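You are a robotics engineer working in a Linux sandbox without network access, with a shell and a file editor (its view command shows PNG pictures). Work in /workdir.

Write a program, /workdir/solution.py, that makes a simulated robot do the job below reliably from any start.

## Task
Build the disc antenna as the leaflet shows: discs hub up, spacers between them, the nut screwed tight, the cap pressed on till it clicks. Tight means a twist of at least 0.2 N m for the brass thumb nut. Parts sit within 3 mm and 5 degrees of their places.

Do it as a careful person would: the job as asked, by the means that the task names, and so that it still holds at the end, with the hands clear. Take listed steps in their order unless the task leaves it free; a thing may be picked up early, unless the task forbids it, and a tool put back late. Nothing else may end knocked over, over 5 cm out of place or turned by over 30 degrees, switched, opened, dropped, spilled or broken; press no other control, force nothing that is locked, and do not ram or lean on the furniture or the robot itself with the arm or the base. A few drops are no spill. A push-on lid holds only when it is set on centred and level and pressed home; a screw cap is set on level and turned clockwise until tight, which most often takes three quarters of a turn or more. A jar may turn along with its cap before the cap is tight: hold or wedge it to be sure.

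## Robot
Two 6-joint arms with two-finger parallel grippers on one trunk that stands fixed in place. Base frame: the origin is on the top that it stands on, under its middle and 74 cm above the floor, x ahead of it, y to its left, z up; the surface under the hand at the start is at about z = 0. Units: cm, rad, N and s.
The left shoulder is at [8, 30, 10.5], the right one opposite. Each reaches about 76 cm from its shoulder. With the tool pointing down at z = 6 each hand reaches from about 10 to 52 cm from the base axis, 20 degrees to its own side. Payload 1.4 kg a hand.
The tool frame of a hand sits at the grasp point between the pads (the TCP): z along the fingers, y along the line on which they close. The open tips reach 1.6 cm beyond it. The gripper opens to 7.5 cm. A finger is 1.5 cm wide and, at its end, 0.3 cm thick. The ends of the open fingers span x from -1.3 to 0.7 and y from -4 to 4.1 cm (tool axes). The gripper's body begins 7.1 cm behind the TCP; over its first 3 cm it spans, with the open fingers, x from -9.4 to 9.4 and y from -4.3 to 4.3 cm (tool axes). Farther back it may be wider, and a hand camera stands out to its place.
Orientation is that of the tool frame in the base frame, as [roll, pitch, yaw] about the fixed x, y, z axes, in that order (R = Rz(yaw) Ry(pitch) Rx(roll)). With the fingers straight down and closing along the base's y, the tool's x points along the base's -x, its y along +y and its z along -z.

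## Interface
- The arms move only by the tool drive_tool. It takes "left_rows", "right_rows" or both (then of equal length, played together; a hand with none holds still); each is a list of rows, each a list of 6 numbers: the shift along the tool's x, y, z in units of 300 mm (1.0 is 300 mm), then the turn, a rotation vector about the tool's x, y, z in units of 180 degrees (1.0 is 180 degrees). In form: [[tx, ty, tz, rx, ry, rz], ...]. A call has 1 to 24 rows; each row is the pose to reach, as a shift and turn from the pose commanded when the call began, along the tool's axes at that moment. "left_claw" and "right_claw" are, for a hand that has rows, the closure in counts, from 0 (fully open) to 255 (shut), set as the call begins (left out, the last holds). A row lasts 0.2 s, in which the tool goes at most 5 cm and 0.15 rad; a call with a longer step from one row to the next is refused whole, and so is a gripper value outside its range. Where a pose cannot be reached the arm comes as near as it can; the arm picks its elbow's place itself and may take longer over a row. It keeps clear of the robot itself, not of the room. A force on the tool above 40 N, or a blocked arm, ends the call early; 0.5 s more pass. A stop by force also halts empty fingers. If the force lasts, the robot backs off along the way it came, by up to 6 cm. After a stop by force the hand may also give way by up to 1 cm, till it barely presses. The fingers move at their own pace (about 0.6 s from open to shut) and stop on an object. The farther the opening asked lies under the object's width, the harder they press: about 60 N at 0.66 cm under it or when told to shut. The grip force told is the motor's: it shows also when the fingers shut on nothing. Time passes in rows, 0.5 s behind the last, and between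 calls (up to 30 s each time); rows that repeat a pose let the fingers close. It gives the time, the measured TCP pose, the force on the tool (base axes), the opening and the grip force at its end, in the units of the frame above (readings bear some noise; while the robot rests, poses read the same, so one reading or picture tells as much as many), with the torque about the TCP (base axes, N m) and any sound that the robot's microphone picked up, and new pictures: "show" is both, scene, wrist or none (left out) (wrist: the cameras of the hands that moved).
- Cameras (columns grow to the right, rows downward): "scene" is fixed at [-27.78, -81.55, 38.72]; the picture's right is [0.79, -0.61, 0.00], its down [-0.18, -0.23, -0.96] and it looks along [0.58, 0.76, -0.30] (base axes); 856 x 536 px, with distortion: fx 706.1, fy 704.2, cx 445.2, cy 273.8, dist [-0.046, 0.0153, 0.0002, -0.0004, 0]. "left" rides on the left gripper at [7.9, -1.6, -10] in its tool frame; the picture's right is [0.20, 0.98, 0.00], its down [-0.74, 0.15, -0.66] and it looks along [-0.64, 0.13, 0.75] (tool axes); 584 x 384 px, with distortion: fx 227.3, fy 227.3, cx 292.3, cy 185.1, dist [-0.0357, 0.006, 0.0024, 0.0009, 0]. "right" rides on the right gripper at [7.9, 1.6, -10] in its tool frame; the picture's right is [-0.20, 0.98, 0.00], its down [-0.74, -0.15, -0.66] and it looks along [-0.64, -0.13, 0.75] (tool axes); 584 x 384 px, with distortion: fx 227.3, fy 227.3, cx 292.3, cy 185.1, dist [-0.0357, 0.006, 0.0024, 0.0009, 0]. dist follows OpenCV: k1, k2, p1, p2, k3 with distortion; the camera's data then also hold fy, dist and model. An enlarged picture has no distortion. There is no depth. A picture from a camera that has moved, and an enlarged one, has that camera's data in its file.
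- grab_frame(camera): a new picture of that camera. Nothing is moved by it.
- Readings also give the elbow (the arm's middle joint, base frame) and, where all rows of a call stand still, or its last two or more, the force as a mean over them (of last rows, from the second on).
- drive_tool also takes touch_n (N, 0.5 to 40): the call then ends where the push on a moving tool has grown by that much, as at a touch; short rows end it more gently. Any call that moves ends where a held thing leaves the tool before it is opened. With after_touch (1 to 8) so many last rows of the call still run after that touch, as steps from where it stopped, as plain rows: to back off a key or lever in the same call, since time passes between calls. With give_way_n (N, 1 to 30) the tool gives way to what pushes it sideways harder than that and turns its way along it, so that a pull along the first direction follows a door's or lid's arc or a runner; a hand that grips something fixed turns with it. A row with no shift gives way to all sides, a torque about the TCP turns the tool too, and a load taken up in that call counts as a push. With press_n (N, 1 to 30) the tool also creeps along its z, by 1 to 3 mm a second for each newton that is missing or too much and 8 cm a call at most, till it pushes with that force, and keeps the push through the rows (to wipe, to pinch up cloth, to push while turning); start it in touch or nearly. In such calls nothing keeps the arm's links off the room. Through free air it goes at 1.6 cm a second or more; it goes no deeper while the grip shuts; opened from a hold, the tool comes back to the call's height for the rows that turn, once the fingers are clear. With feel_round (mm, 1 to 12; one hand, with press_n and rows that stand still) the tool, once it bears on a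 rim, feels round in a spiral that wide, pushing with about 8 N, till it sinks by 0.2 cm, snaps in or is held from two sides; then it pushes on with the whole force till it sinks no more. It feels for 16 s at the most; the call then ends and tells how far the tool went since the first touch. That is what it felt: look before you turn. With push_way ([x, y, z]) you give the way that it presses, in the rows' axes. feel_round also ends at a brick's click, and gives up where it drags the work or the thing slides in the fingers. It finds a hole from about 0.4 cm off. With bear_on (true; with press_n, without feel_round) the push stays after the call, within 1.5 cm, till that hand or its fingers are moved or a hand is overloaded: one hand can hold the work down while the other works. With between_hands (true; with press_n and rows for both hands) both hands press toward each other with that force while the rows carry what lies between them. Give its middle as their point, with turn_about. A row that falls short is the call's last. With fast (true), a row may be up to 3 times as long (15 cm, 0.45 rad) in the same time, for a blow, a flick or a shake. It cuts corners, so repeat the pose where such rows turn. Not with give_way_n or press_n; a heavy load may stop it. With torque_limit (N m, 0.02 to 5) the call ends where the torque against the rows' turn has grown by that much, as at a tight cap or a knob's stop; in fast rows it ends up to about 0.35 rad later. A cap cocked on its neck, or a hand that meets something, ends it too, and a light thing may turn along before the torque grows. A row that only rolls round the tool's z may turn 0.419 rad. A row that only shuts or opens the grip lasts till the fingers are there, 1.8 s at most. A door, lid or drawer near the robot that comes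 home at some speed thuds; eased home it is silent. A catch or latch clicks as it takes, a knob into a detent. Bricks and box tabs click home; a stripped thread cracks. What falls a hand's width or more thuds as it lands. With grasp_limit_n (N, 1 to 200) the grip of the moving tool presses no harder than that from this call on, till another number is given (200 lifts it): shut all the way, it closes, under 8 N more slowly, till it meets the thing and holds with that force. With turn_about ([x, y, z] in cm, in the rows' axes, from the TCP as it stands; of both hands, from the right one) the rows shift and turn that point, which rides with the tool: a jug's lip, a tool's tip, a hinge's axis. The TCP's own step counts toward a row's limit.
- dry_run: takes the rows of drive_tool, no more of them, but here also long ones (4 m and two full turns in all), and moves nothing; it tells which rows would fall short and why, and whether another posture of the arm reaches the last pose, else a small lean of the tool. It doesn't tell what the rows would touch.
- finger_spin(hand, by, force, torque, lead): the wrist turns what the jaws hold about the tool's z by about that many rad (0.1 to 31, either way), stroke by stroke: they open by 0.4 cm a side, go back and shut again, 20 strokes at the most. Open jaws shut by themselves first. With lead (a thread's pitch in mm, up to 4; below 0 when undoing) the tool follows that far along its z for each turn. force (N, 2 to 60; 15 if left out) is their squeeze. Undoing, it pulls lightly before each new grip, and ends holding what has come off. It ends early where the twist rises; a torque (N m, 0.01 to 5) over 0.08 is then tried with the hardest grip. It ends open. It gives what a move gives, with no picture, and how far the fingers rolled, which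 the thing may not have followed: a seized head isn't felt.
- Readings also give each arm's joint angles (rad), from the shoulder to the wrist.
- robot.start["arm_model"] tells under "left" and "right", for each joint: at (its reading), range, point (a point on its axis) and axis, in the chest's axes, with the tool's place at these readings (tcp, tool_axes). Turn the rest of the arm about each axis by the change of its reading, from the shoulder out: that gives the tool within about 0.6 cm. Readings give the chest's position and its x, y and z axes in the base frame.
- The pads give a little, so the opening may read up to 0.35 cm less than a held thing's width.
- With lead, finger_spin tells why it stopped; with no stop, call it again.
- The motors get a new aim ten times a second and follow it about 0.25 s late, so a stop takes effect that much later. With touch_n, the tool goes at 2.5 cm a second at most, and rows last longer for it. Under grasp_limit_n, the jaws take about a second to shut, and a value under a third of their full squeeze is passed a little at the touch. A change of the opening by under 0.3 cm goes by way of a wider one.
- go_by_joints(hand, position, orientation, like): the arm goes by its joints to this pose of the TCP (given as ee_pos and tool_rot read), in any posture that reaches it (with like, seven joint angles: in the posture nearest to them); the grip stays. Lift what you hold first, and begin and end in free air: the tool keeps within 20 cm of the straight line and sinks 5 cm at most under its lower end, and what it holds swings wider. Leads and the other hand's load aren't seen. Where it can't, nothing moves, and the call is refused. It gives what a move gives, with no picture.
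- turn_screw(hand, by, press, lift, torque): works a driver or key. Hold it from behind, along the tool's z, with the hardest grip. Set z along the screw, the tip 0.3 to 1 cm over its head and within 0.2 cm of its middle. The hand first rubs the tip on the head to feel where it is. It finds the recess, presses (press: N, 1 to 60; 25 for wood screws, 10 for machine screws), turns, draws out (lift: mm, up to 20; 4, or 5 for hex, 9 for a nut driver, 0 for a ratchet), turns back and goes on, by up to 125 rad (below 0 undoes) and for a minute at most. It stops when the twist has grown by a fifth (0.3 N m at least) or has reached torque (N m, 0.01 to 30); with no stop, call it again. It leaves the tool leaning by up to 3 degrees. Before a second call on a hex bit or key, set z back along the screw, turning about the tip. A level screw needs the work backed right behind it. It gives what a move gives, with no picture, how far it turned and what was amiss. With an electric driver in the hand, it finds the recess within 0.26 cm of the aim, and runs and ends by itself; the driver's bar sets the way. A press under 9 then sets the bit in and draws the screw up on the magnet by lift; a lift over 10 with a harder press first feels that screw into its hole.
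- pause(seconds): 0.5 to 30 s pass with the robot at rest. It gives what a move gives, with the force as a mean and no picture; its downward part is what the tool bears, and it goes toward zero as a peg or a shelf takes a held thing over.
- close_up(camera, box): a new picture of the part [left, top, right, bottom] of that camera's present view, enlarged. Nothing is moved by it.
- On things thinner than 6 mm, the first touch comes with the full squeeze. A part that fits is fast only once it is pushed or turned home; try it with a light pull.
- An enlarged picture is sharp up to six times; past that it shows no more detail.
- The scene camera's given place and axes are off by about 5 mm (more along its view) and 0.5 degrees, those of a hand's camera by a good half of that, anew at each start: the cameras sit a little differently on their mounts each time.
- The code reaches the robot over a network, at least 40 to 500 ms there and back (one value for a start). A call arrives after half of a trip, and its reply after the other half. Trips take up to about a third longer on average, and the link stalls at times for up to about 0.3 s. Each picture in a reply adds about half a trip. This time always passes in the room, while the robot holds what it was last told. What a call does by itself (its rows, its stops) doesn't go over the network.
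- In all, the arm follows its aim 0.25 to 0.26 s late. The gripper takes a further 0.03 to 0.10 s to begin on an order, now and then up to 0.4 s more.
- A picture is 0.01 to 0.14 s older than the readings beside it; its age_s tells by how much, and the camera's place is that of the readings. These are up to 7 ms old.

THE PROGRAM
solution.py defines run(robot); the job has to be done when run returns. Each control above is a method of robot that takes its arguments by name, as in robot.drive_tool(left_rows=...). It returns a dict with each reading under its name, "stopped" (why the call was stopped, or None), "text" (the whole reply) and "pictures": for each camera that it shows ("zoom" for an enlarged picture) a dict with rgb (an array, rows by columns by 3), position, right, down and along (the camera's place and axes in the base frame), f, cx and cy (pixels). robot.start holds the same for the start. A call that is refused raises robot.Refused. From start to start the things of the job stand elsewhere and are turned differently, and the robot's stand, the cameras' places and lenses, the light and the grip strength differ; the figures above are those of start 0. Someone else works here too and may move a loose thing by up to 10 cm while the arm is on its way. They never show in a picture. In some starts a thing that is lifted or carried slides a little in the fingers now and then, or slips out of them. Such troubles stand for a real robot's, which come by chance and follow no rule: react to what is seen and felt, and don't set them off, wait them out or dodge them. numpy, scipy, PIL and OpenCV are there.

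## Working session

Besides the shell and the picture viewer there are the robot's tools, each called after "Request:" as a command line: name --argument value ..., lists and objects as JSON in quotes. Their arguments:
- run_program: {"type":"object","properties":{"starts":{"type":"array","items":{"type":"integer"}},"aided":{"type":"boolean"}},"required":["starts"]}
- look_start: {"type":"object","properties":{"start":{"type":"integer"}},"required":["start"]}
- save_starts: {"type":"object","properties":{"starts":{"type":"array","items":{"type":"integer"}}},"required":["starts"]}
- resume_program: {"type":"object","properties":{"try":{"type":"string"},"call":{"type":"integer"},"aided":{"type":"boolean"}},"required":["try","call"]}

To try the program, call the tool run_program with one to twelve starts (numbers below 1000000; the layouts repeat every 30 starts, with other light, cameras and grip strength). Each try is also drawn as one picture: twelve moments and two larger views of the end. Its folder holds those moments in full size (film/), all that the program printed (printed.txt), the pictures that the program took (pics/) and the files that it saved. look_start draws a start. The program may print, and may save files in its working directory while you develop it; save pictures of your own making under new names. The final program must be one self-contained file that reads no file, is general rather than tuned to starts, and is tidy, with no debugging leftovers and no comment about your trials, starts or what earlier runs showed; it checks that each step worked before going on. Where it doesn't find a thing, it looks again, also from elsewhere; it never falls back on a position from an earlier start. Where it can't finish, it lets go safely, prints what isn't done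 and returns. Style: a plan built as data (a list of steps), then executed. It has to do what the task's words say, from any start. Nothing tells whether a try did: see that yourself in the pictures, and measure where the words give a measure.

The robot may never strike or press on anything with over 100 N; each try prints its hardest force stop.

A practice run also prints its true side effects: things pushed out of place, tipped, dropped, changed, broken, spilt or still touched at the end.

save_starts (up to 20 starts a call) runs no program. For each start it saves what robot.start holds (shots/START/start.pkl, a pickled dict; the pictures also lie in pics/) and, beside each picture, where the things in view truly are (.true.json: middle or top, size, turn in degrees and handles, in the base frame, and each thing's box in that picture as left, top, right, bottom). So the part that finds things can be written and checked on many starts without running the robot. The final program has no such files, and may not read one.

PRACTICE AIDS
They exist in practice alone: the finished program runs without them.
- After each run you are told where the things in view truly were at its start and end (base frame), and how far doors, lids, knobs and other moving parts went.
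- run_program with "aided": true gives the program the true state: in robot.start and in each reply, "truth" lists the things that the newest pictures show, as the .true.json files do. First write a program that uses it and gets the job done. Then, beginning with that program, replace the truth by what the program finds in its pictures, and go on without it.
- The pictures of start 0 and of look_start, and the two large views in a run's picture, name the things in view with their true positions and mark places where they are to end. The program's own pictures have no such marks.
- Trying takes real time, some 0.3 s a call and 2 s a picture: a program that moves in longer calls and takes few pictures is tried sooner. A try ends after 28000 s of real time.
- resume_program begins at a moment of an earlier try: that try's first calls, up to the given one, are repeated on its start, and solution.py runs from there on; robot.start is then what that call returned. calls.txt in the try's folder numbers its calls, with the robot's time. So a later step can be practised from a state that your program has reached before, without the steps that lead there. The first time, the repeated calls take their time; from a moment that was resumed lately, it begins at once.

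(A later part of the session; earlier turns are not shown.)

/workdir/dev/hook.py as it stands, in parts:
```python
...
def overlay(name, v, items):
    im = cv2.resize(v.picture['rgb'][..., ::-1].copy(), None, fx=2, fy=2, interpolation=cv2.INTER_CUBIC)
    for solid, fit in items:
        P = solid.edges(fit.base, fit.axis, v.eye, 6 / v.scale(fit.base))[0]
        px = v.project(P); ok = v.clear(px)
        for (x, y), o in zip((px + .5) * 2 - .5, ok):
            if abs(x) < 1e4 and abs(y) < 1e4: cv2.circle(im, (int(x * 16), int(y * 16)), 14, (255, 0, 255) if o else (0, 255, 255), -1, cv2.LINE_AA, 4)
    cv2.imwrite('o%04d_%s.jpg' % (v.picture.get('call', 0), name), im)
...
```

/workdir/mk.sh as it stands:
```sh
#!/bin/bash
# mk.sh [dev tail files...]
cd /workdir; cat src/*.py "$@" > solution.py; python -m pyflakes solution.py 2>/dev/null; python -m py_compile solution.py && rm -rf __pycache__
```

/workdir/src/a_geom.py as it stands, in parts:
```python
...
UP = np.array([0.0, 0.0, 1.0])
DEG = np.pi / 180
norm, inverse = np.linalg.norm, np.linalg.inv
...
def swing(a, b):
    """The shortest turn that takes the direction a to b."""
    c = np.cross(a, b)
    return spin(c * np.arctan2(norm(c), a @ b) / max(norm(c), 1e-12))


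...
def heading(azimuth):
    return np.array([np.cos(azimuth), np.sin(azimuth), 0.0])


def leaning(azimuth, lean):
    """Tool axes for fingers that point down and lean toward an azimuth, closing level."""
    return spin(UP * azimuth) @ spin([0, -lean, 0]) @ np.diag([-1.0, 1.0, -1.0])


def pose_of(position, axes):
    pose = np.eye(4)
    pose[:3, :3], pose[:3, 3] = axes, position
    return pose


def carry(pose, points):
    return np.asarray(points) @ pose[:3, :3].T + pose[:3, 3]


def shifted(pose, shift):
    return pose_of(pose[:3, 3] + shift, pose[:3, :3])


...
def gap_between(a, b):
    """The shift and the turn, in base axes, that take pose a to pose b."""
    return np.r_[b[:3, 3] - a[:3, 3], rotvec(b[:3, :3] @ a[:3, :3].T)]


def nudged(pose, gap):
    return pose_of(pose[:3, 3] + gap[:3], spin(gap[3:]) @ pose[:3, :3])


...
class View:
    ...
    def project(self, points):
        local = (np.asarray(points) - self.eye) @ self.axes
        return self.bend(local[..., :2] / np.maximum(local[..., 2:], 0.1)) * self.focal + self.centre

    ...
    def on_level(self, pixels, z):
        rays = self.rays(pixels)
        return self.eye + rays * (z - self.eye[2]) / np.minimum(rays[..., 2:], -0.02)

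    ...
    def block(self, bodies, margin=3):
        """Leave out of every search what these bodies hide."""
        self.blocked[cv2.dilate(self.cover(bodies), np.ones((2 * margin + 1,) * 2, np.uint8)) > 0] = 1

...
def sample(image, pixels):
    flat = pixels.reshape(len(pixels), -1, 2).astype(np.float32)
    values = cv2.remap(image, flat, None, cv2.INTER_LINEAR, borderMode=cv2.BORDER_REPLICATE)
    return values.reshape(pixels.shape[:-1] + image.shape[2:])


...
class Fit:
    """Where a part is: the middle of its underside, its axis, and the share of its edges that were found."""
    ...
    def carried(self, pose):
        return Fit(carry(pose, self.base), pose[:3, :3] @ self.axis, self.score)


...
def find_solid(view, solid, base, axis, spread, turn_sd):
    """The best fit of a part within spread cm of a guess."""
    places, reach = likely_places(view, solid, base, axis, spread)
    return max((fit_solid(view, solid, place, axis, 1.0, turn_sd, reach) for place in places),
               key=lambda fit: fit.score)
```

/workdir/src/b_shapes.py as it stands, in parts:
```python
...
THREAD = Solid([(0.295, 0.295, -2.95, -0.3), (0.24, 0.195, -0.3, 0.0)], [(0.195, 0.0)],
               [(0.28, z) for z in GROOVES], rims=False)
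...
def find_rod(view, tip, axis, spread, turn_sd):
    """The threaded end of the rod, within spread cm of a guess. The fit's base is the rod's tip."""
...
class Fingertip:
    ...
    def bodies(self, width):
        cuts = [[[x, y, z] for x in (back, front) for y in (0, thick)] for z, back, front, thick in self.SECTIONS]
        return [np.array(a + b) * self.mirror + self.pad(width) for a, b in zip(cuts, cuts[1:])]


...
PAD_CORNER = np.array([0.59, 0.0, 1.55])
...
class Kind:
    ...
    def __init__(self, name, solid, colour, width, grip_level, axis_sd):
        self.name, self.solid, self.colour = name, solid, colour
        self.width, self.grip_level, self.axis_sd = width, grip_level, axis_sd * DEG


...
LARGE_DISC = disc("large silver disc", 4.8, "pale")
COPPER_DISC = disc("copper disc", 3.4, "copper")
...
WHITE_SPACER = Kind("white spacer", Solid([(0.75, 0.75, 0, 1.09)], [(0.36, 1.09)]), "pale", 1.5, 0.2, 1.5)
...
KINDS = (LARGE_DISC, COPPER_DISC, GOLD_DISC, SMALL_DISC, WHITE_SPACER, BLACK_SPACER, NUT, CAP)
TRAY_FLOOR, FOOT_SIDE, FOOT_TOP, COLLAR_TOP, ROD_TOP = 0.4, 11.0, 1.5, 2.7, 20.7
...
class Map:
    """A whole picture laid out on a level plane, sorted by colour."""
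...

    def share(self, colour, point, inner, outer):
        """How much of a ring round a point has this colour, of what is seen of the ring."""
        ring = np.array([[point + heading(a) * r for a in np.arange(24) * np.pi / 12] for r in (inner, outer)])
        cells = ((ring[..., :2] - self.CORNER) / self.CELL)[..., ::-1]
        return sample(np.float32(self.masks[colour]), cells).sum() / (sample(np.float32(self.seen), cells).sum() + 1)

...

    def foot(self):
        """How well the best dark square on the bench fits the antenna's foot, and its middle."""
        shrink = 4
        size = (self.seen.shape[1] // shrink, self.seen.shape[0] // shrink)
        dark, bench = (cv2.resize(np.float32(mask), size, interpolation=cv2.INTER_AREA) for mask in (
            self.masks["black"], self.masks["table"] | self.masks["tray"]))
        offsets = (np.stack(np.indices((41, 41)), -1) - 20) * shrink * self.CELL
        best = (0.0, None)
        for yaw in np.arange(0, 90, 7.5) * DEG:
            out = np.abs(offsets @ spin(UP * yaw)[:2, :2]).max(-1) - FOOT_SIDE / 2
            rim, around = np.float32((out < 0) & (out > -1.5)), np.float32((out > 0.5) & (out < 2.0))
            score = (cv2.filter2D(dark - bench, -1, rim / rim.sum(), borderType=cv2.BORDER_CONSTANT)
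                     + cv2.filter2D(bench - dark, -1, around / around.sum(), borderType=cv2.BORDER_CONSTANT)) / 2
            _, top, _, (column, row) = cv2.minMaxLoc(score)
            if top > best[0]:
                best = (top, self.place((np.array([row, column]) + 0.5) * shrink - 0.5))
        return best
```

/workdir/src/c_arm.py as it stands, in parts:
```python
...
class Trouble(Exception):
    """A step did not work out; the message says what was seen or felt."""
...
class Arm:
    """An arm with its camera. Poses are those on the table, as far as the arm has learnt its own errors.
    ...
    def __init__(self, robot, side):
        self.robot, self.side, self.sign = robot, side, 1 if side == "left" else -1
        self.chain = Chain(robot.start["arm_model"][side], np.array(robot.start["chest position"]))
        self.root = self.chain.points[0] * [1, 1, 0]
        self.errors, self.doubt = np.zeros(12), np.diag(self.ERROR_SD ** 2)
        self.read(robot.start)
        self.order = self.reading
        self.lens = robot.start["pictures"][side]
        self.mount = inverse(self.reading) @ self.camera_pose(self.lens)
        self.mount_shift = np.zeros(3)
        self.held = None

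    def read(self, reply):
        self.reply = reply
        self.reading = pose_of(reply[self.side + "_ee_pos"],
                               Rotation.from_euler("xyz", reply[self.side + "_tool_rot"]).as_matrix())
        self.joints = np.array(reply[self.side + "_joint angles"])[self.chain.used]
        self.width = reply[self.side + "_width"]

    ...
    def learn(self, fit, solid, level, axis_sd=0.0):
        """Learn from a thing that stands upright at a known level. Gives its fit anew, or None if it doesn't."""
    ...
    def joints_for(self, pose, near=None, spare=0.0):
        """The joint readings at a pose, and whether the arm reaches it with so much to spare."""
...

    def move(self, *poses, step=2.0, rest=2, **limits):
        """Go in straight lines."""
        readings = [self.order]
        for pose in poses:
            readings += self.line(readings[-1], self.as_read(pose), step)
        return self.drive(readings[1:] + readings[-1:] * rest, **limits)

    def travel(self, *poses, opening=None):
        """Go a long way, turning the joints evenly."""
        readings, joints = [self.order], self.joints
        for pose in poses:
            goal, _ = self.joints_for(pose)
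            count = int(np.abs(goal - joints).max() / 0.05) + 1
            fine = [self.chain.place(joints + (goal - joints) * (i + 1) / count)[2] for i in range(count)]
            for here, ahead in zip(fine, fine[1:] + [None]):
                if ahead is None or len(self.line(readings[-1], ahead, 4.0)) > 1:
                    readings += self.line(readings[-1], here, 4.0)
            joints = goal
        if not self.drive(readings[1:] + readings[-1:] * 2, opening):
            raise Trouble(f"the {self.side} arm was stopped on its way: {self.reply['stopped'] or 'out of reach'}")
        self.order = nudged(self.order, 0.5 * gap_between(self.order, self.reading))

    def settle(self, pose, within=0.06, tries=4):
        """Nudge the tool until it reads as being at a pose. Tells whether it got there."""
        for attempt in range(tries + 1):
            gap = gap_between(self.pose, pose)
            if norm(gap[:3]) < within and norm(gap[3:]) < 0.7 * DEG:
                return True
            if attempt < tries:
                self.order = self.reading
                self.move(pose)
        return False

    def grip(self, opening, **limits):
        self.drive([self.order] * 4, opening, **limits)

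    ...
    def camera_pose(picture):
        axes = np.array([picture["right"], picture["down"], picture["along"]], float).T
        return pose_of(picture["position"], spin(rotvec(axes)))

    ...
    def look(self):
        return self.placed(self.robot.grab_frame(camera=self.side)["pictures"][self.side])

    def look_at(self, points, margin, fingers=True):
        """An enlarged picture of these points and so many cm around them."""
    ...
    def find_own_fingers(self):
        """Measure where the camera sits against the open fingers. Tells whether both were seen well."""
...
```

View /tmp/a.png

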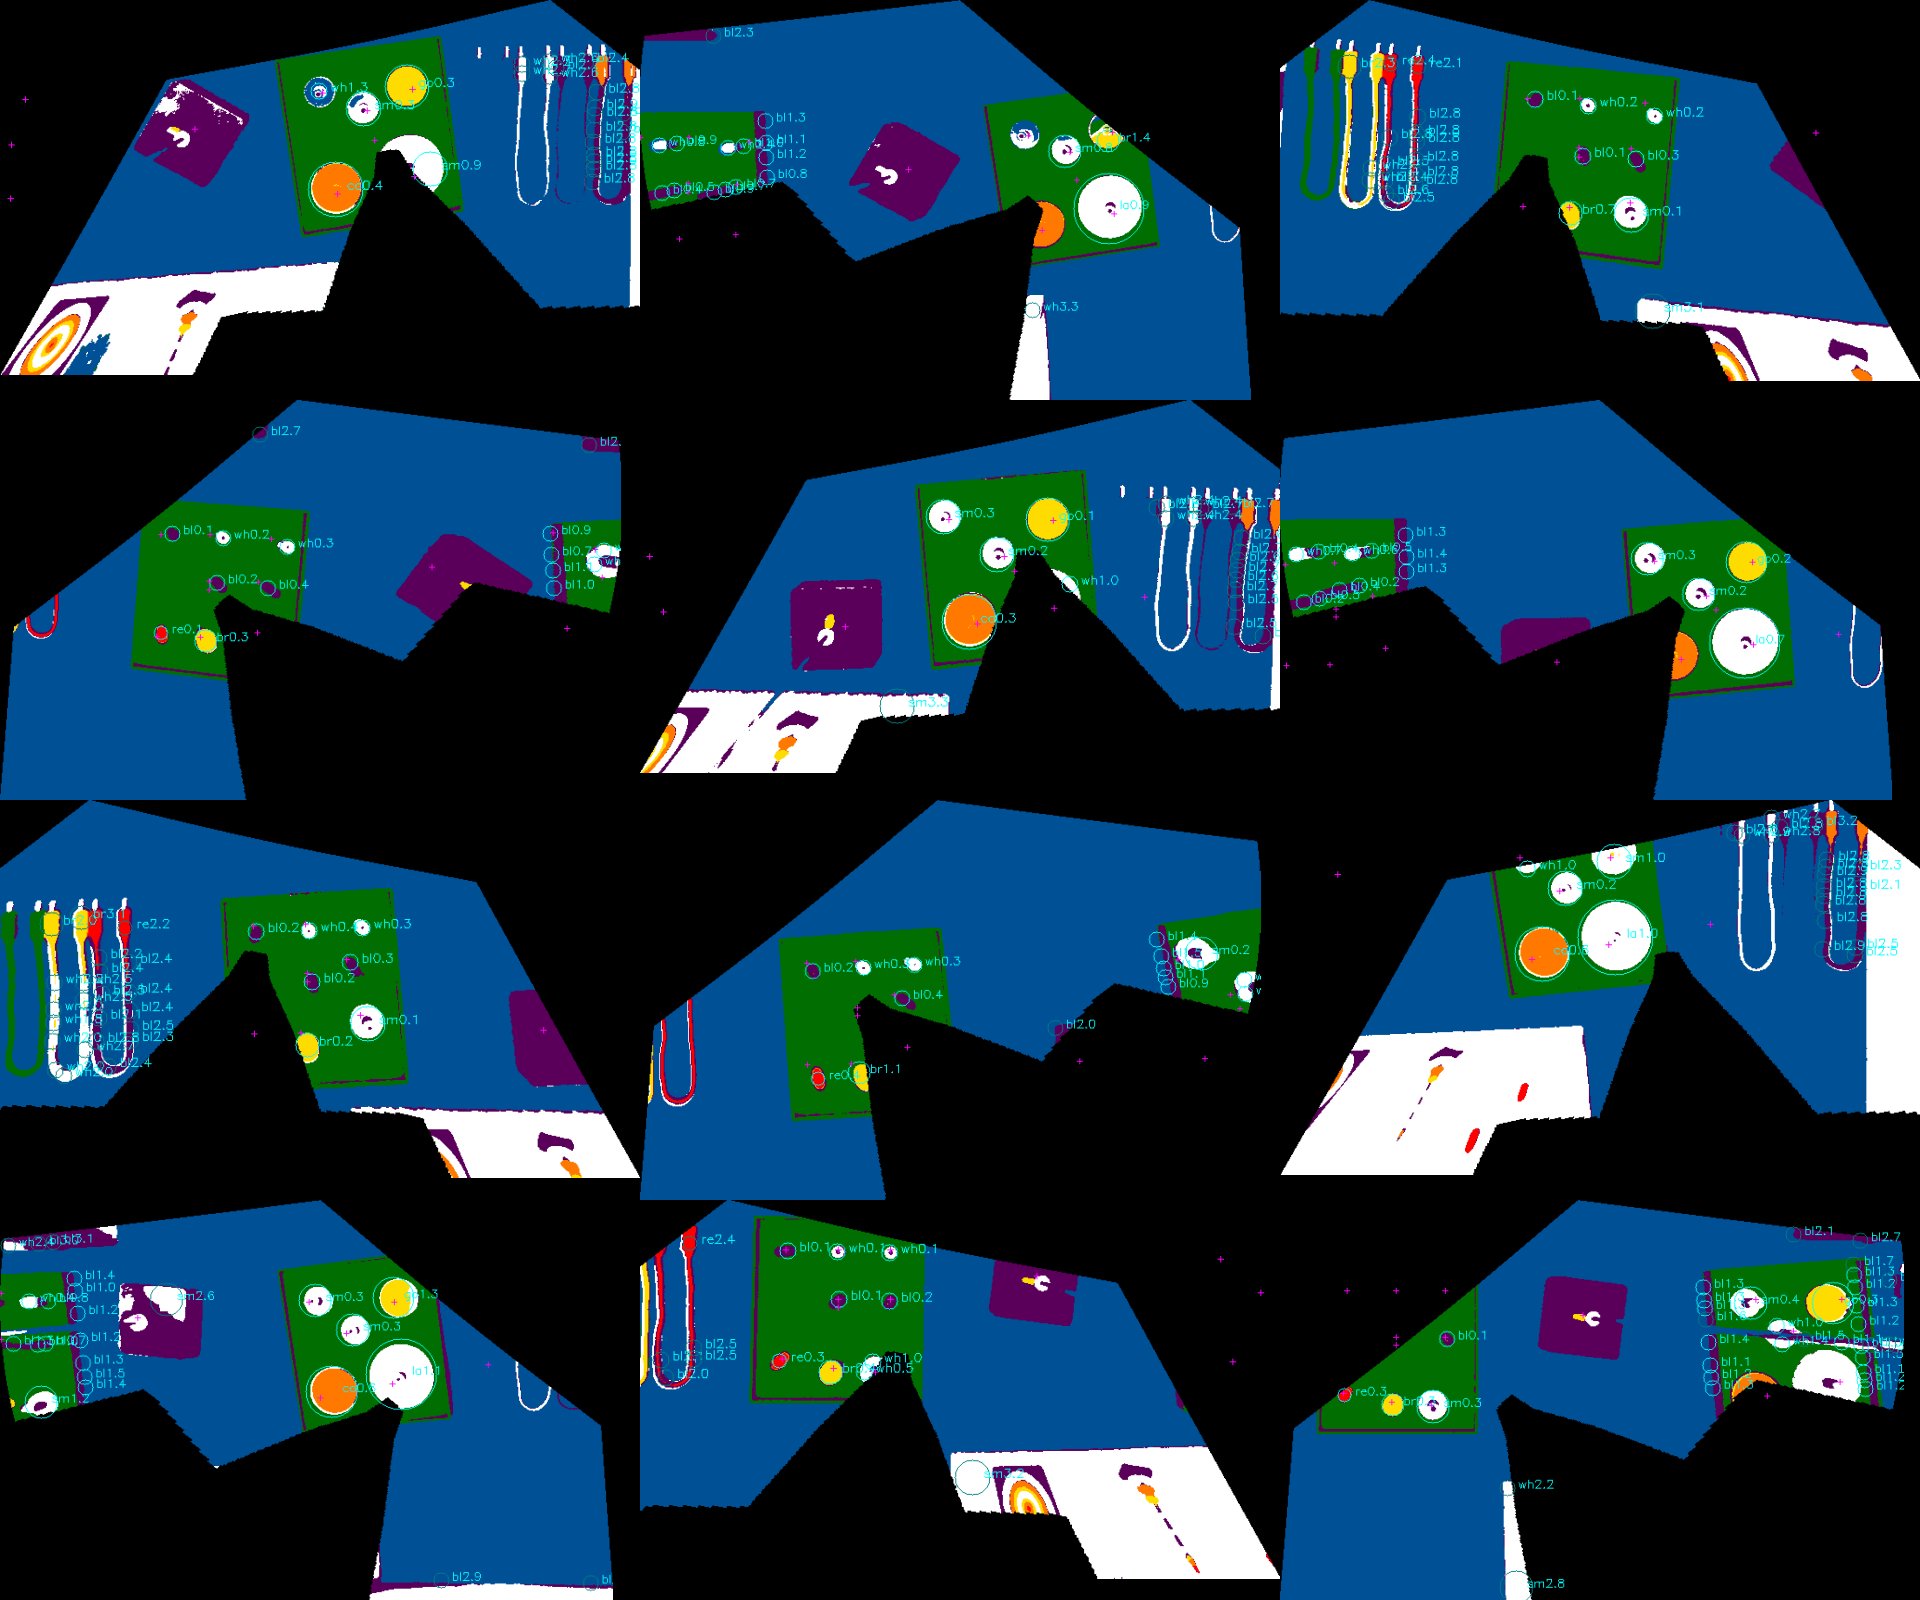

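```bash
cd /workdir && python - <<'E'
s=open('/workdir/src/b_shapes.py').read()
a=s.index("    def share(self");b=s.index("    def foot(self)")
s=s[:a]+'''    def share(self, mask, point, *radii):
        """How much of some circles round a point lies in a mask."""
        rings = np.array([[point + heading(a) * r for a in np.arange(24) * np.pi / 12] for r in radii])
        return sample(np.float32(mask), ((rings[..., :2] - self.CORNER) / self.CELL)[..., ::-1]).mean()

    def blots(self, mask):
        """The middles and radii of the round patches of a mask."""
        mask = ndimage.binary_closing(mask, iterations=1)
        holes, count = ndimage.label(~mask)
        mask |= (np.bincount(holes.ravel(), minlength=count + 1) * self.CELL ** 2 < 3.0)[holes]
        depth = cv2.GaussianBlur(cv2.distanceTransform(np.uint8(mask), cv2.DIST_L2, 5), (0, 0), 1.0) * self.CELL
        cells = np.argwhere((depth == ndimage.maximum_filter(depth, 9)) & (depth > 0.4) & (depth < 7))
        blots = []
        for cell in sorted(cells, key=lambda c: -depth[tuple(c)]):
            if all(norm(self.place(cell) - point) > radius + 0.5 for point, radius in blots):
                blots.append((self.place(cell), depth[tuple(cell)] + 0.06))
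        return blots

    def sightings(self):
        """What may be parts: (how doubtful, kind, where its underside would be on a tray), the surest first."""
        found = []
        patches = [(colour, self.masks[colour]) for colour in sorted({kind.colour for kind in KINDS})]
        for colour, mask in patches + [("pale", self.masks["pale"] | self.masks["table"])]:
            for point, radius in self.blots(mask):
                same, seen, tray, table = (self.share(m, point, 1.3 * radius + 0.6, 1.3 * radius + 1.3) for m in (
                    mask, self.seen, self.masks["tray"], self.masks["table"]))
                height = TRAY_FLOOR + (0.15 if radius > 1.7 else 0.8)
                base = self.view.on_level(self.view.project(point), height) * [1, 1, 0] + UP * TRAY_FLOOR
                for kind in KINDS:
                    misfit = abs(radius - kind.solid.radius) / (0.22 + 0.15 * kind.solid.radius)
                    doubt = misfit + 5 * same + 3 * (1 - seen) + 2 * (seen - tray - table) + 0.6 * table
                    if kind.colour == colour and misfit < 1.5 and doubt < 2.5:
                        found.append((doubt, kind, base))
        sightings = []
        for doubt, kind, base in sorted(found, key=lambda f: f[0]):
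            if all(other is not kind or norm(base - place) > 1.4 for _, other, place in sightings):
                sightings.append((doubt, kind, base))
        return sightings

'''+s[b:]
open('/workdir/src/b_shapes.py','w').write(s)
s=open('/workdir/src/c_arm.py').read()
s=s.replace('''        self.order = self.reading
        self.lens = robot.start["pictures"][side]
        self.mount = inverse(self.reading) @ self.camera_pose(self.lens)
        self.mount_shift = np.zeros(3)
''','''        self.order = self.reading
        self.lens = robot.start["pictures"][side]
        self.mount = inverse(self.reading) @ self.camera_pose(self.lens)
        self.mount_shift = np.zeros(3)
''')
s=s.replace('''    def move(self, *poses, step=2.0, rest=2, **limits):
        """Go in straight lines."""
''','''    def move(self, *poses, step=2.0, rest=2, make_up=0.6, **limits):
        """Go in straight lines, making up for a share of what the tool now lags."""
        self.order = nudged(self.order, make_up * gap_between(self.order, self.reading))
''')
a=s.index("    def settle(self");b=s.index("    def grip(self")
s=s[:a]+s[b:]
s=s.replace("        self.order = nudged(self.order, 0.5 * gap_between(self.order, self.reading))\n","")
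s=s.replace("        readings, joints = [self.order], self.joints\n","        self.order = nudged(self.order, 0.6 * gap_between(self.order, self.reading))\n        readings, joints = [self.order], self.joints\n")
open('/workdir/src/c_arm.py','w').write(s)
E
cat > src/d_job.py <<'E'


# ---------------------------------------------------------------- the job

def hand_balls(arm, width):
    """Balls (x, y, z, radius) that cover a hand, in tool axes."""
    finger = [(0.0, 0.15, 1.1, 0.5), (-0.6, 0.3, -0.4, 1.1), (-0.5, 0.7, -2.5, 1.4), (-3.0, 0.7, -2.7, 1.4),
              (-0.5, 1.2, -5.3, 1.8), (-4.2, 1.2, -5.5, 1.8), (-7.8, 1.2, -6.0, 1.8)]
    balls = [(x, side * (y + width / 2), z, r) for x, y, z, r in finger for side in (1, -1)]
    balls += [(x, y, -8.6, 2.2) for x in (-0.8, -4.3, -7.8) for y in (-3, 0, 3)]
    balls += [(-4.3, 0, z, 3.3) for z in (-12, -15, -18)]
    balls += [(x, -0.2 * arm.sign * x, z, r) for x, z, r in ((8.7, -10.9, 1.7), (6, -11.5, 1), (3, -12, 1.2))]
    return np.array(balls)


def room_beside(balls, posts):
    """The least gap between balls and upright posts (x, y, radius, top)."""
    balls, posts = balls[:, None], np.array(posts)
    return (np.hypot(np.maximum(norm(balls[..., :2] - posts[:, :2], axis=2) - posts[:, 2], 0),
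                     np.maximum(balls[..., 2] - posts[:, 3], 0)) - balls[..., 3]).min()


class Job:
    LOOKOUTS = [(22, 30, 0.0), (34, 30, 0.0), (25, 30, -0.9), (24, 38, 0.6), (33, 24, -0.5), (33, 39, 0.4),
                (22, 30, -1.4)]

    def __init__(self, robot):
        self.robot = robot
        self.arms = {side: Arm(robot, side) for side in ("left", "right")}
        self.rod = None
        self.stack = []

    # -------- what is where

    def seat(self):
        """The height of the top of what is on the rod."""
        return COLLAR_TOP + sum(kind.seated for kind in self.stack)

    def antenna(self):
        """The antenna as far as it is built, as posts."""
        posts, level = [(7.0, FOOT_TOP), (0.4, ROD_TOP)], COLLAR_TOP
        for kind in self.stack:
            posts.append((kind.solid.radius, level + (0.2 if kind.solid.radius > 2 else kind.seated)))
            level += kind.seated
        return [(*self.rod[:2], radius, top) for radius, top in posts]

    def room(self, arm, pose, width, posts=()):
        """How much room the arm has at a pose; negative where it can't be there."""
        joints, reached = arm.joints_for(pose, spare=0.04)
        if not reached:
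            return -9.0
        balls = hand_balls(arm, width)
        points = arm.chain.place(joints)[1]
        forearm = [(*(points[2] + (points[3] - points[2]) * t), 4.0) for t in np.linspace(0, 1, 7)]
        balls = np.vstack([np.c_[carry(pose, balls[:, :3]), balls[:, 3]], (*points[4], 5.0), forearm])
        robot = [(0, 0, 4.5, 80), (*arm.root[:2], 9.0, 16), (arm.root[0], -arm.root[1], 9.0, 36)]
        return min(room_beside(balls[:-7], robot) + 1, room_beside(balls, [robot[0], *posts]))

    def lookout(self, arm, index):
        x, y, azimuth = self.LOOKOUTS[index]
        return pose_of([x, y * arm.sign, 16.5], leaning(azimuth * arm.sign, 0.1))

    def find_foot(self, arm):
        for index in (2, 0, 6, 1):
            arm.travel(self.lookout(arm, index), opening=0.2)
            score, middle = Map(arm.look(), FOOT_TOP - 0.3).foot()
            print("foot", index, score, middle)
            if score > 0.7:
                self.rod = middle * [1, 1, 0] + UP * ROD_TOP
                return
        raise Trouble("the antenna's foot is not in sight")

    def inspect(self, arm, kind, base, spread):
        """Look closely at a part that should stand about here."""
        solid = kind.solid
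        view = arm.look_at(np.vstack(solid.bodies(base, UP)), 0.3 + spread)
        fit = find_solid(view, solid, base, UP, spread + 0.3, 5 * DEG)
        overlay('inspect', view, [(solid, fit)])
        print('inspect', kind.name, 'score %.2f' % fit.score, fit.base - base, np.cross(UP, fit.axis) / DEG)
        if fit.score < 0.55:
            return None
        fit = arm.learn(fit, solid, base[2], kind.axis_sd)
        if fit: print('   ->', fit.base, np.cross(UP, fit.axis) / DEG, arm.errors[:11] / DEG, arm.errors[11])
        return fit

    def find_part(self, arm, kind):
        for index in range(len(self.LOOKOUTS)):
            if self.room(arm, self.lookout(arm, index), 0, self.antenna()) < 3:
                continue
            arm.travel(self.lookout(arm, index), opening=0.2)
            sightings = Map(arm.look(), 1.0).sightings()
            for doubt, _, base in [s for s in sightings if s[1] is kind and s[2][1] * arm.sign > 0][:3]:
                print('sighting', index, doubt, base)
                fit = self.inspect(arm, kind, base, 1.5)
                if fit:
                    return fit.base, [(*(place + fit.base - base)[:2], other.solid.radius, place[2] + other.solid.height)
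                                      for d, other, place in sightings if d < 1.2 and norm(place - base) > kind.solid.radius + 0.6]
        raise Trouble(f"no {kind.name} is in sight of the {arm.side} hand")

    # -------- picking up

    def bearing(self, arm, point):
        return np.arctan2(*(point - arm.root)[1::-1])

    def lean_at_rod(self, arm):
        for lean in np.arange(32, 56, 2) * DEG:
            if arm.joints_for(pose_of(self.rod + UP * 3.5, leaning(self.bearing(arm, self.rod), lean)), spare=0.03)[1]:
                return lean
        raise Trouble(f"the {arm.side} arm does not reach the rod")

    def gripping(self, kind, base, azimuth, lean):
        """The pose in which the fingers take an upright part."""
        axes = leaning(azimuth, lean)
        return pose_of(base + UP * kind.grip_level - 0.15 * heading(azimuth) - axes @ PAD_CORNER, axes)

    def descend(self, arm, goal, heights, **limits):
        for height in heights:
            if not arm.move(shifted(goal, UP * height), rest=1, **limits):
                return False
            print('  down', height, gap_between(shifted(goal, UP * height), arm.pose) * [1, 1, 1, 57, 57, 57], arm.reply[arm.side + '_force'])
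        return True

    def pick_up(self, arm, kind):
        base, others = self.find_part(arm, kind)
        lean, opening = self.lean_at_rod(arm), kind.width + 1.2
        radial = self.bearing(arm, base)

        def merit(azimuth):
            pose = self.gripping(kind, base, azimuth, lean)
            room = min(self.room(arm, pose, opening, others or [(0, 0, 0, 0)]) + 1, self.room(arm, pose, opening, self.antenna()),
                       self.room(arm, shifted(pose, UP * 6), opening, self.antenna()))
            return min(room, 2.0) - 0.5 * abs(azimuth - radial)

        azimuth = max(radial + np.arange(-10, 11) * 10 * DEG, key=merit)
        print('azimuth', (azimuth - radial) / DEG, merit(azimuth), 'lean', lean / DEG)
        arm.travel(shifted(self.gripping(kind, base, azimuth, lean), UP * 6), opening=opening)
        for spread, height in ((1.5, kind.solid.height - kind.grip_level + 0.7), (0.4, None)):
            fit = self.inspect(arm, kind, base * [1, 1, 0] + UP * TRAY_FLOOR, spread)
            if not fit:
                raise Trouble(f"the {kind.name} is no longer where it was seen")
            base = fit.base
            goal = self.gripping(kind, base, azimuth, lean)
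            if height:
                self.descend(arm, goal, [height + 1, height])
        self.descend(arm, goal, [0.9, 0.4, 0])
        arm.held = Fit(base, UP).carried(inverse(arm.pose))
        arm.grip(0)
        print('gripped', arm.width, arm.reply[arm.side + '_grasp_force'], gap_between(goal, arm.pose) * [1, 1, 1, 57, 57, 57])
        arm.move(shifted(goal, UP * 1.5), step=0.5, rest=0, make_up=0)
        arm.move(shifted(goal, UP * 5))
        self.check_held(arm, kind, 0.4)

    def check_held(self, arm, kind, spread):
        """See how the part lies in the fingers."""
        guess = arm.held.carried(arm.pose)
        view = arm.look_at(np.vstack(kind.solid.bodies(guess.base, guess.axis)), spread)
        fit = find_solid(view, kind.solid, guess.base, guess.axis, spread, min(5 * DEG, 3 * DEG ** 2 / kind.axis_sd))
        overlay('held', view, [(kind.solid, fit)])
        new = fit.carried(inverse(view.tool))
        print('held score %.2f' % fit.score, new.base, new.base - arm.held.base, np.cross(arm.held.axis, new.axis) / DEG, arm.width)
        if fit.score < 0.5:
            raise Trouble(f"the {kind.name} is not in the fingers")
        arm.held = new

    # -------- threading

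    def see_rod(self, arm, kind, rod, spread):
        view = arm.look_at([rod.base, rod.base - 3 * rod.axis], 0.3)
        if arm.held:
            held = arm.held.carried(view.tool)
            view.block(kind.solid.bodies(held.base, held.axis), 6)
        if self.stack:
            top = self.stack[-1]
            view.block(top.solid.bodies(rod.base - rod.axis * (ROD_TOP - self.seat() + top.seated), rod.axis)[-1:], 0)
        fit = find_rod(view, rod.base, rod.axis, spread, 3 * DEG)
        overlay('rod', view, [(THREAD, fit)])
        print('rod score %.2f' % fit.score, fit.base, fit.base - rod.base, np.cross(UP, fit.axis) / DEG)
        if fit.score < 0.6:
            return None
        fit = arm.learn(fit, THREAD, ROD_TOP)
        if fit: print('   ->', fit.base, np.cross(UP, fit.axis) / DEG, arm.errors[:11] / DEG, arm.errors[11])
        return fit

    def on_rod(self, arm, rod, azimuth):
        """The pose in which the held part's underside is on the rod's tip, and in line with it."""
        axes = leaning(azimuth, np.arctan2(-arm.held.axis[0], -arm.held.axis[2]))
        axes = swing(axes @ arm.held.axis, rod.axis) @ axes
        return pose_of(rod.base - axes @ arm.held.base, axes)

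    def start_on_rod(self, arm, kind):
        azimuth = self.bearing(arm, self.rod)
        rod = Fit(self.rod, UP)
        before = shifted(self.on_rod(arm, rod, azimuth), UP * 3 - heading(azimuth) * 5)
        here = arm.pose[:3, 3]
        out = min(norm((here - arm.root)[:2]), 38)
        bearing = self.bearing(arm, here)
        arm.travel(pose_of(arm.root + heading(bearing) * max(out, 25) + UP * 24.5, leaning(bearing, 35 * DEG)), before)
        self.check_held(arm, kind, 0.4)
        rod = self.see_rod(arm, kind, rod, 2.5)
        if not rod:
            raise Trouble("the rod is not in sight")
        self.rod = rod.base * [1, 1, 0] + UP * ROD_TOP
        first = 1.2 + 0.25 * kind.solid.radius
        self.descend(arm, self.on_rod(arm, rod, azimuth), [min(first + 0.6, 2.6), first])
        rod = self.see_rod(arm, kind, rod, 0.5) or rod
        self.descend(arm, self.on_rod(arm, rod, azimuth), [0.9, 0.55, 0.25])
        self.check_held(arm, kind, 0.3)
        rod = self.see_rod(arm, kind, rod, 0.3) or rod
        print('offset', gap_between(self.on_rod(arm, rod, azimuth), arm.pose) * [1, 1, 1, 57, 57, 57])
        return rod, azimuth

    def thread_on(self, arm, kind):
        rod, azimuth = self.start_on_rod(arm, kind)
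        goal = self.on_rod(arm, rod, azimuth)
        self.descend(arm, goal, [-0.1, -0.5, -1.0], make_up=0.3, touch_n=20)
        lowest = max(self.seat() - ROD_TOP + 0.15, -6.5)
        self.descend(arm, goal, np.linspace(-1.0, lowest, int(-lowest / 1.2) + 2)[1:], make_up=0.3, touch_n=20)
        self.check_held(arm, kind, 0.3)
        self.see_rod(arm, kind, rod, 0.3)
        arm.grip(kind.width + 1.0)
        arm.held = None
        self.stack.append(kind)
        away = shifted(arm.pose, UP * 1.0 - heading(azimuth) * 1.0)
        arm.move(away, shifted(away, UP * 2 - heading(azimuth) * 6))
        arm.look()
        arm.travel(shifted(goal, UP * 2 - heading(azimuth) * 8), self.lookout(arm, 0), opening=0.2)
E
sed -i 's/        self.width, self.grip_level, self.axis_sd = width, grip_level, axis_sd \* DEG/&\n        self.seated = round(solid.height, 1)/' src/b_shapes.py
cat > dev/e8.py <<'E'
def main(robot):
    J = Job(robot); L, R = J.arms['left'], J.arms['right']
    for a in (L, R): print(a.find_own_fingers(), a.mount_shift)
    J.find_foot(L)
    for a, k in [(L, LARGE_DISC), (R, WHITE_SPACER), (L, COPPER_DISC)]:
        print('=====', k.name)
        J.pick_up(a, k); J.thread_on(a, k)
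E
./mk.sh dev/hook.py dev/e8.py
```

```text
(no output)
```

Request:
run_program --starts '[9]' --aided true

```text
start 9: the program crashed; ended at 30 s after 26 calls; force stops 0; side effects: da reflector is still touched; picture: runs/014_start9/film.png
truly, at the start (base frame, cm): antenna foot middle [28.7, 5.8, 10.4], turned 148.0 degrees; large silver disc middle [35.0, 35.4, 1.0], turned -83.0 degrees; short white spacer middle [24.7, -17.1, 1.0], turned -180.0 degrees; copper disc middle [37.4, 25.0, 1.0], turned -83.0 degrees; short white spacer middle [24.1, -25.8, 1.0], turned -91.0 degrees; gold disc middle [23.3, 35.2, 1.0], turned -83.0 degrees; long black spacer middle [24.0, -32.8, 1.4], turned -91.0 degrees; small silver disc middle [23.8, 23.0, 1.0], turned -83.0 degrees; long black spacer middle [30.8, -18.9, 1.4], turned -91.0 degrees; small silver disc middle [26.2, 29.0, 1.0], turned -173.0 degrees; long black spacer middle [30.7, -25.9, 1.4], turned -91.0 degrees; small silver disc middle [38.0, -19.1, 1.0], turned 148.0 degrees; brass thumb nut middle [38.7, -27.2, 1.1], turned -91.0 degrees; red tip cap middle [38.6, -33.4, 1.2], turned -91.0 degrees; spacer tray middle [31.9, -25.9, 0.6], turned -91.0 degrees; disc tray middle [30.2, 30.0, 0.6], turned -83.0 degrees
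truly, at the end (base frame, cm): antenna foot middle [28.7, 5.8, 10.4], turned 148.0 degrees; large silver disc middle [25.0, 7.9, 24.4], turned -145.0 degrees; short white spacer middle [24.7, -17.1, 1.0], turned -180.0 degrees; copper disc middle [37.4, 25.0, 1.0], turned -83.0 degrees; short white spacer middle [24.1, -25.8, 1.0], turned -91.0 degrees; gold disc middle [23.3, 35.2, 1.0], turned -83.0 degrees; long black spacer middle [24.0, -32.8, 1.4], turned -91.0 degrees; small silver disc middle [23.8, 23.0, 1.0], turned -83.0 degrees; long black spacer middle [30.8, -18.9, 1.4], turned -91.0 degrees; small silver disc middle [26.2, 29.0, 1.0], turned -173.0 degrees; long black spacer middle [30.7, -25.9, 1.4], turned -91.0 degrees; small silver disc middle [38.0, -19.1, 1.0], turned 148.0 degrees; brass thumb nut middle [38.7, -27.2, 1.1], turned -91.0 degrees; red tip cap middle [38.6, -33.4, 1.2], turned -91.0 degrees; spacer tray middle [31.9, -25.9, 0.6], turned -91.0 degrees; red test lead middle [33.1, -52.0, 0.3]
True [-0.22 -0.05  0.48]
True [-0.36 -0.01  0.08]
foot 2 0.879391074180603 [28.69  4.69  1.2 ]
===== large silver disc
sighting 1 0.37390444 [34.67 34.99  0.4 ]
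inspect large silver disc score 0.88 [ 0.17  0.15 -0.38] [-1.11  0.66  0.  ]
   -> [35.13 35.73  0.4 ] [-0.04  0.01  0.  ] [ 0.   -0.12 -0.2  -0.13  0.98 -0.23 -0.07 -0.06  0.    0.03 -0.09] 0.04784044337588401
azimuth 0.0 2.0 lean 32.0
inspect large silver disc score 0.88 [ 0.29 -0.    0.21] [-0.57 -0.35  0.  ]
   -> [35.15 35.85  0.45] [-0.04  0.01  0.  ] [ 0.   -0.23 -0.07 -0.07  1.05 -1.29 -0.12  0.15  0.05  0.01 -0.15] 0.010171033355889432
  down 2.59 [-0.22  0.18  0.01  0.69  0.05  0.12] [0.0, 0.0, 3.0]
  down 1.5899999999999999 [ 0.08  0.02  0.03  0.2  -0.01  0.39] [-0.4, 0.1, 3.0]
inspect large silver disc score 0.75 [ 0.03 -0.09  0.03] [-0.13  0.17  0.  ]
   -> [35.19 35.78  0.42] [-0.05  0.09  0.  ] [ 0.   -0.25 -0.05 -0.12  1.05 -1.37 -0.13  0.16  0.03  0.01 -0.16] -0.009968390891695107
  down 0.9 [ 0.04 -0.02  0.    0.08 -0.16  0.15] [-0.1, 1.4, 2.5]
  down 0.4 [ 0.03 -0.09  0.03 -0.04 -0.08  0.08] [-1.0, -0.6, 2.6]
  down 0 [-0.12  0.02 -0.02 -0.05  0.21  0.29] [-2.1, -1.3, 7.3]
gripped 1.46 54.0 [ 0.03  0.04  0.   -0.08 -0.08  0.23]
held score 0.84 [0.82 0.01 2.23] [0.31 0.06 0.3 ] [ 0.09  0.17 -0.06] 1.46
held score 0.86 [0.82 0.01 2.23] [0. 0. 0.] [ 0.    0.04 -0.  ] 1.46
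rod score 0.00 [28.69  4.69 20.7 ] [0. 0. 0.] [0. 0. 0.]
Traceback (most recent call last):
  File "solution.py", line 999, in run
    try: main(Spy(robot))
         ~~~~^^^^^^^^^^^^
  File "solution.py", line 1007, in main
    J.pick_up(a, k); J.thread_on(a, k)
                     ~~~~~~~~~~~^^^^^^
  File "solution.py", line 957, in thread_on
    rod, azimuth = self.start_on_rod(arm, kind)
                   ~~~~~~~~~~~~~~~~~^^^^^^^^^^^
  File "solution.py", line 945, in start_on_rod
    raise Trouble("the rod is not in sight")
<run_path>.Trouble: the rod is not in sight
```

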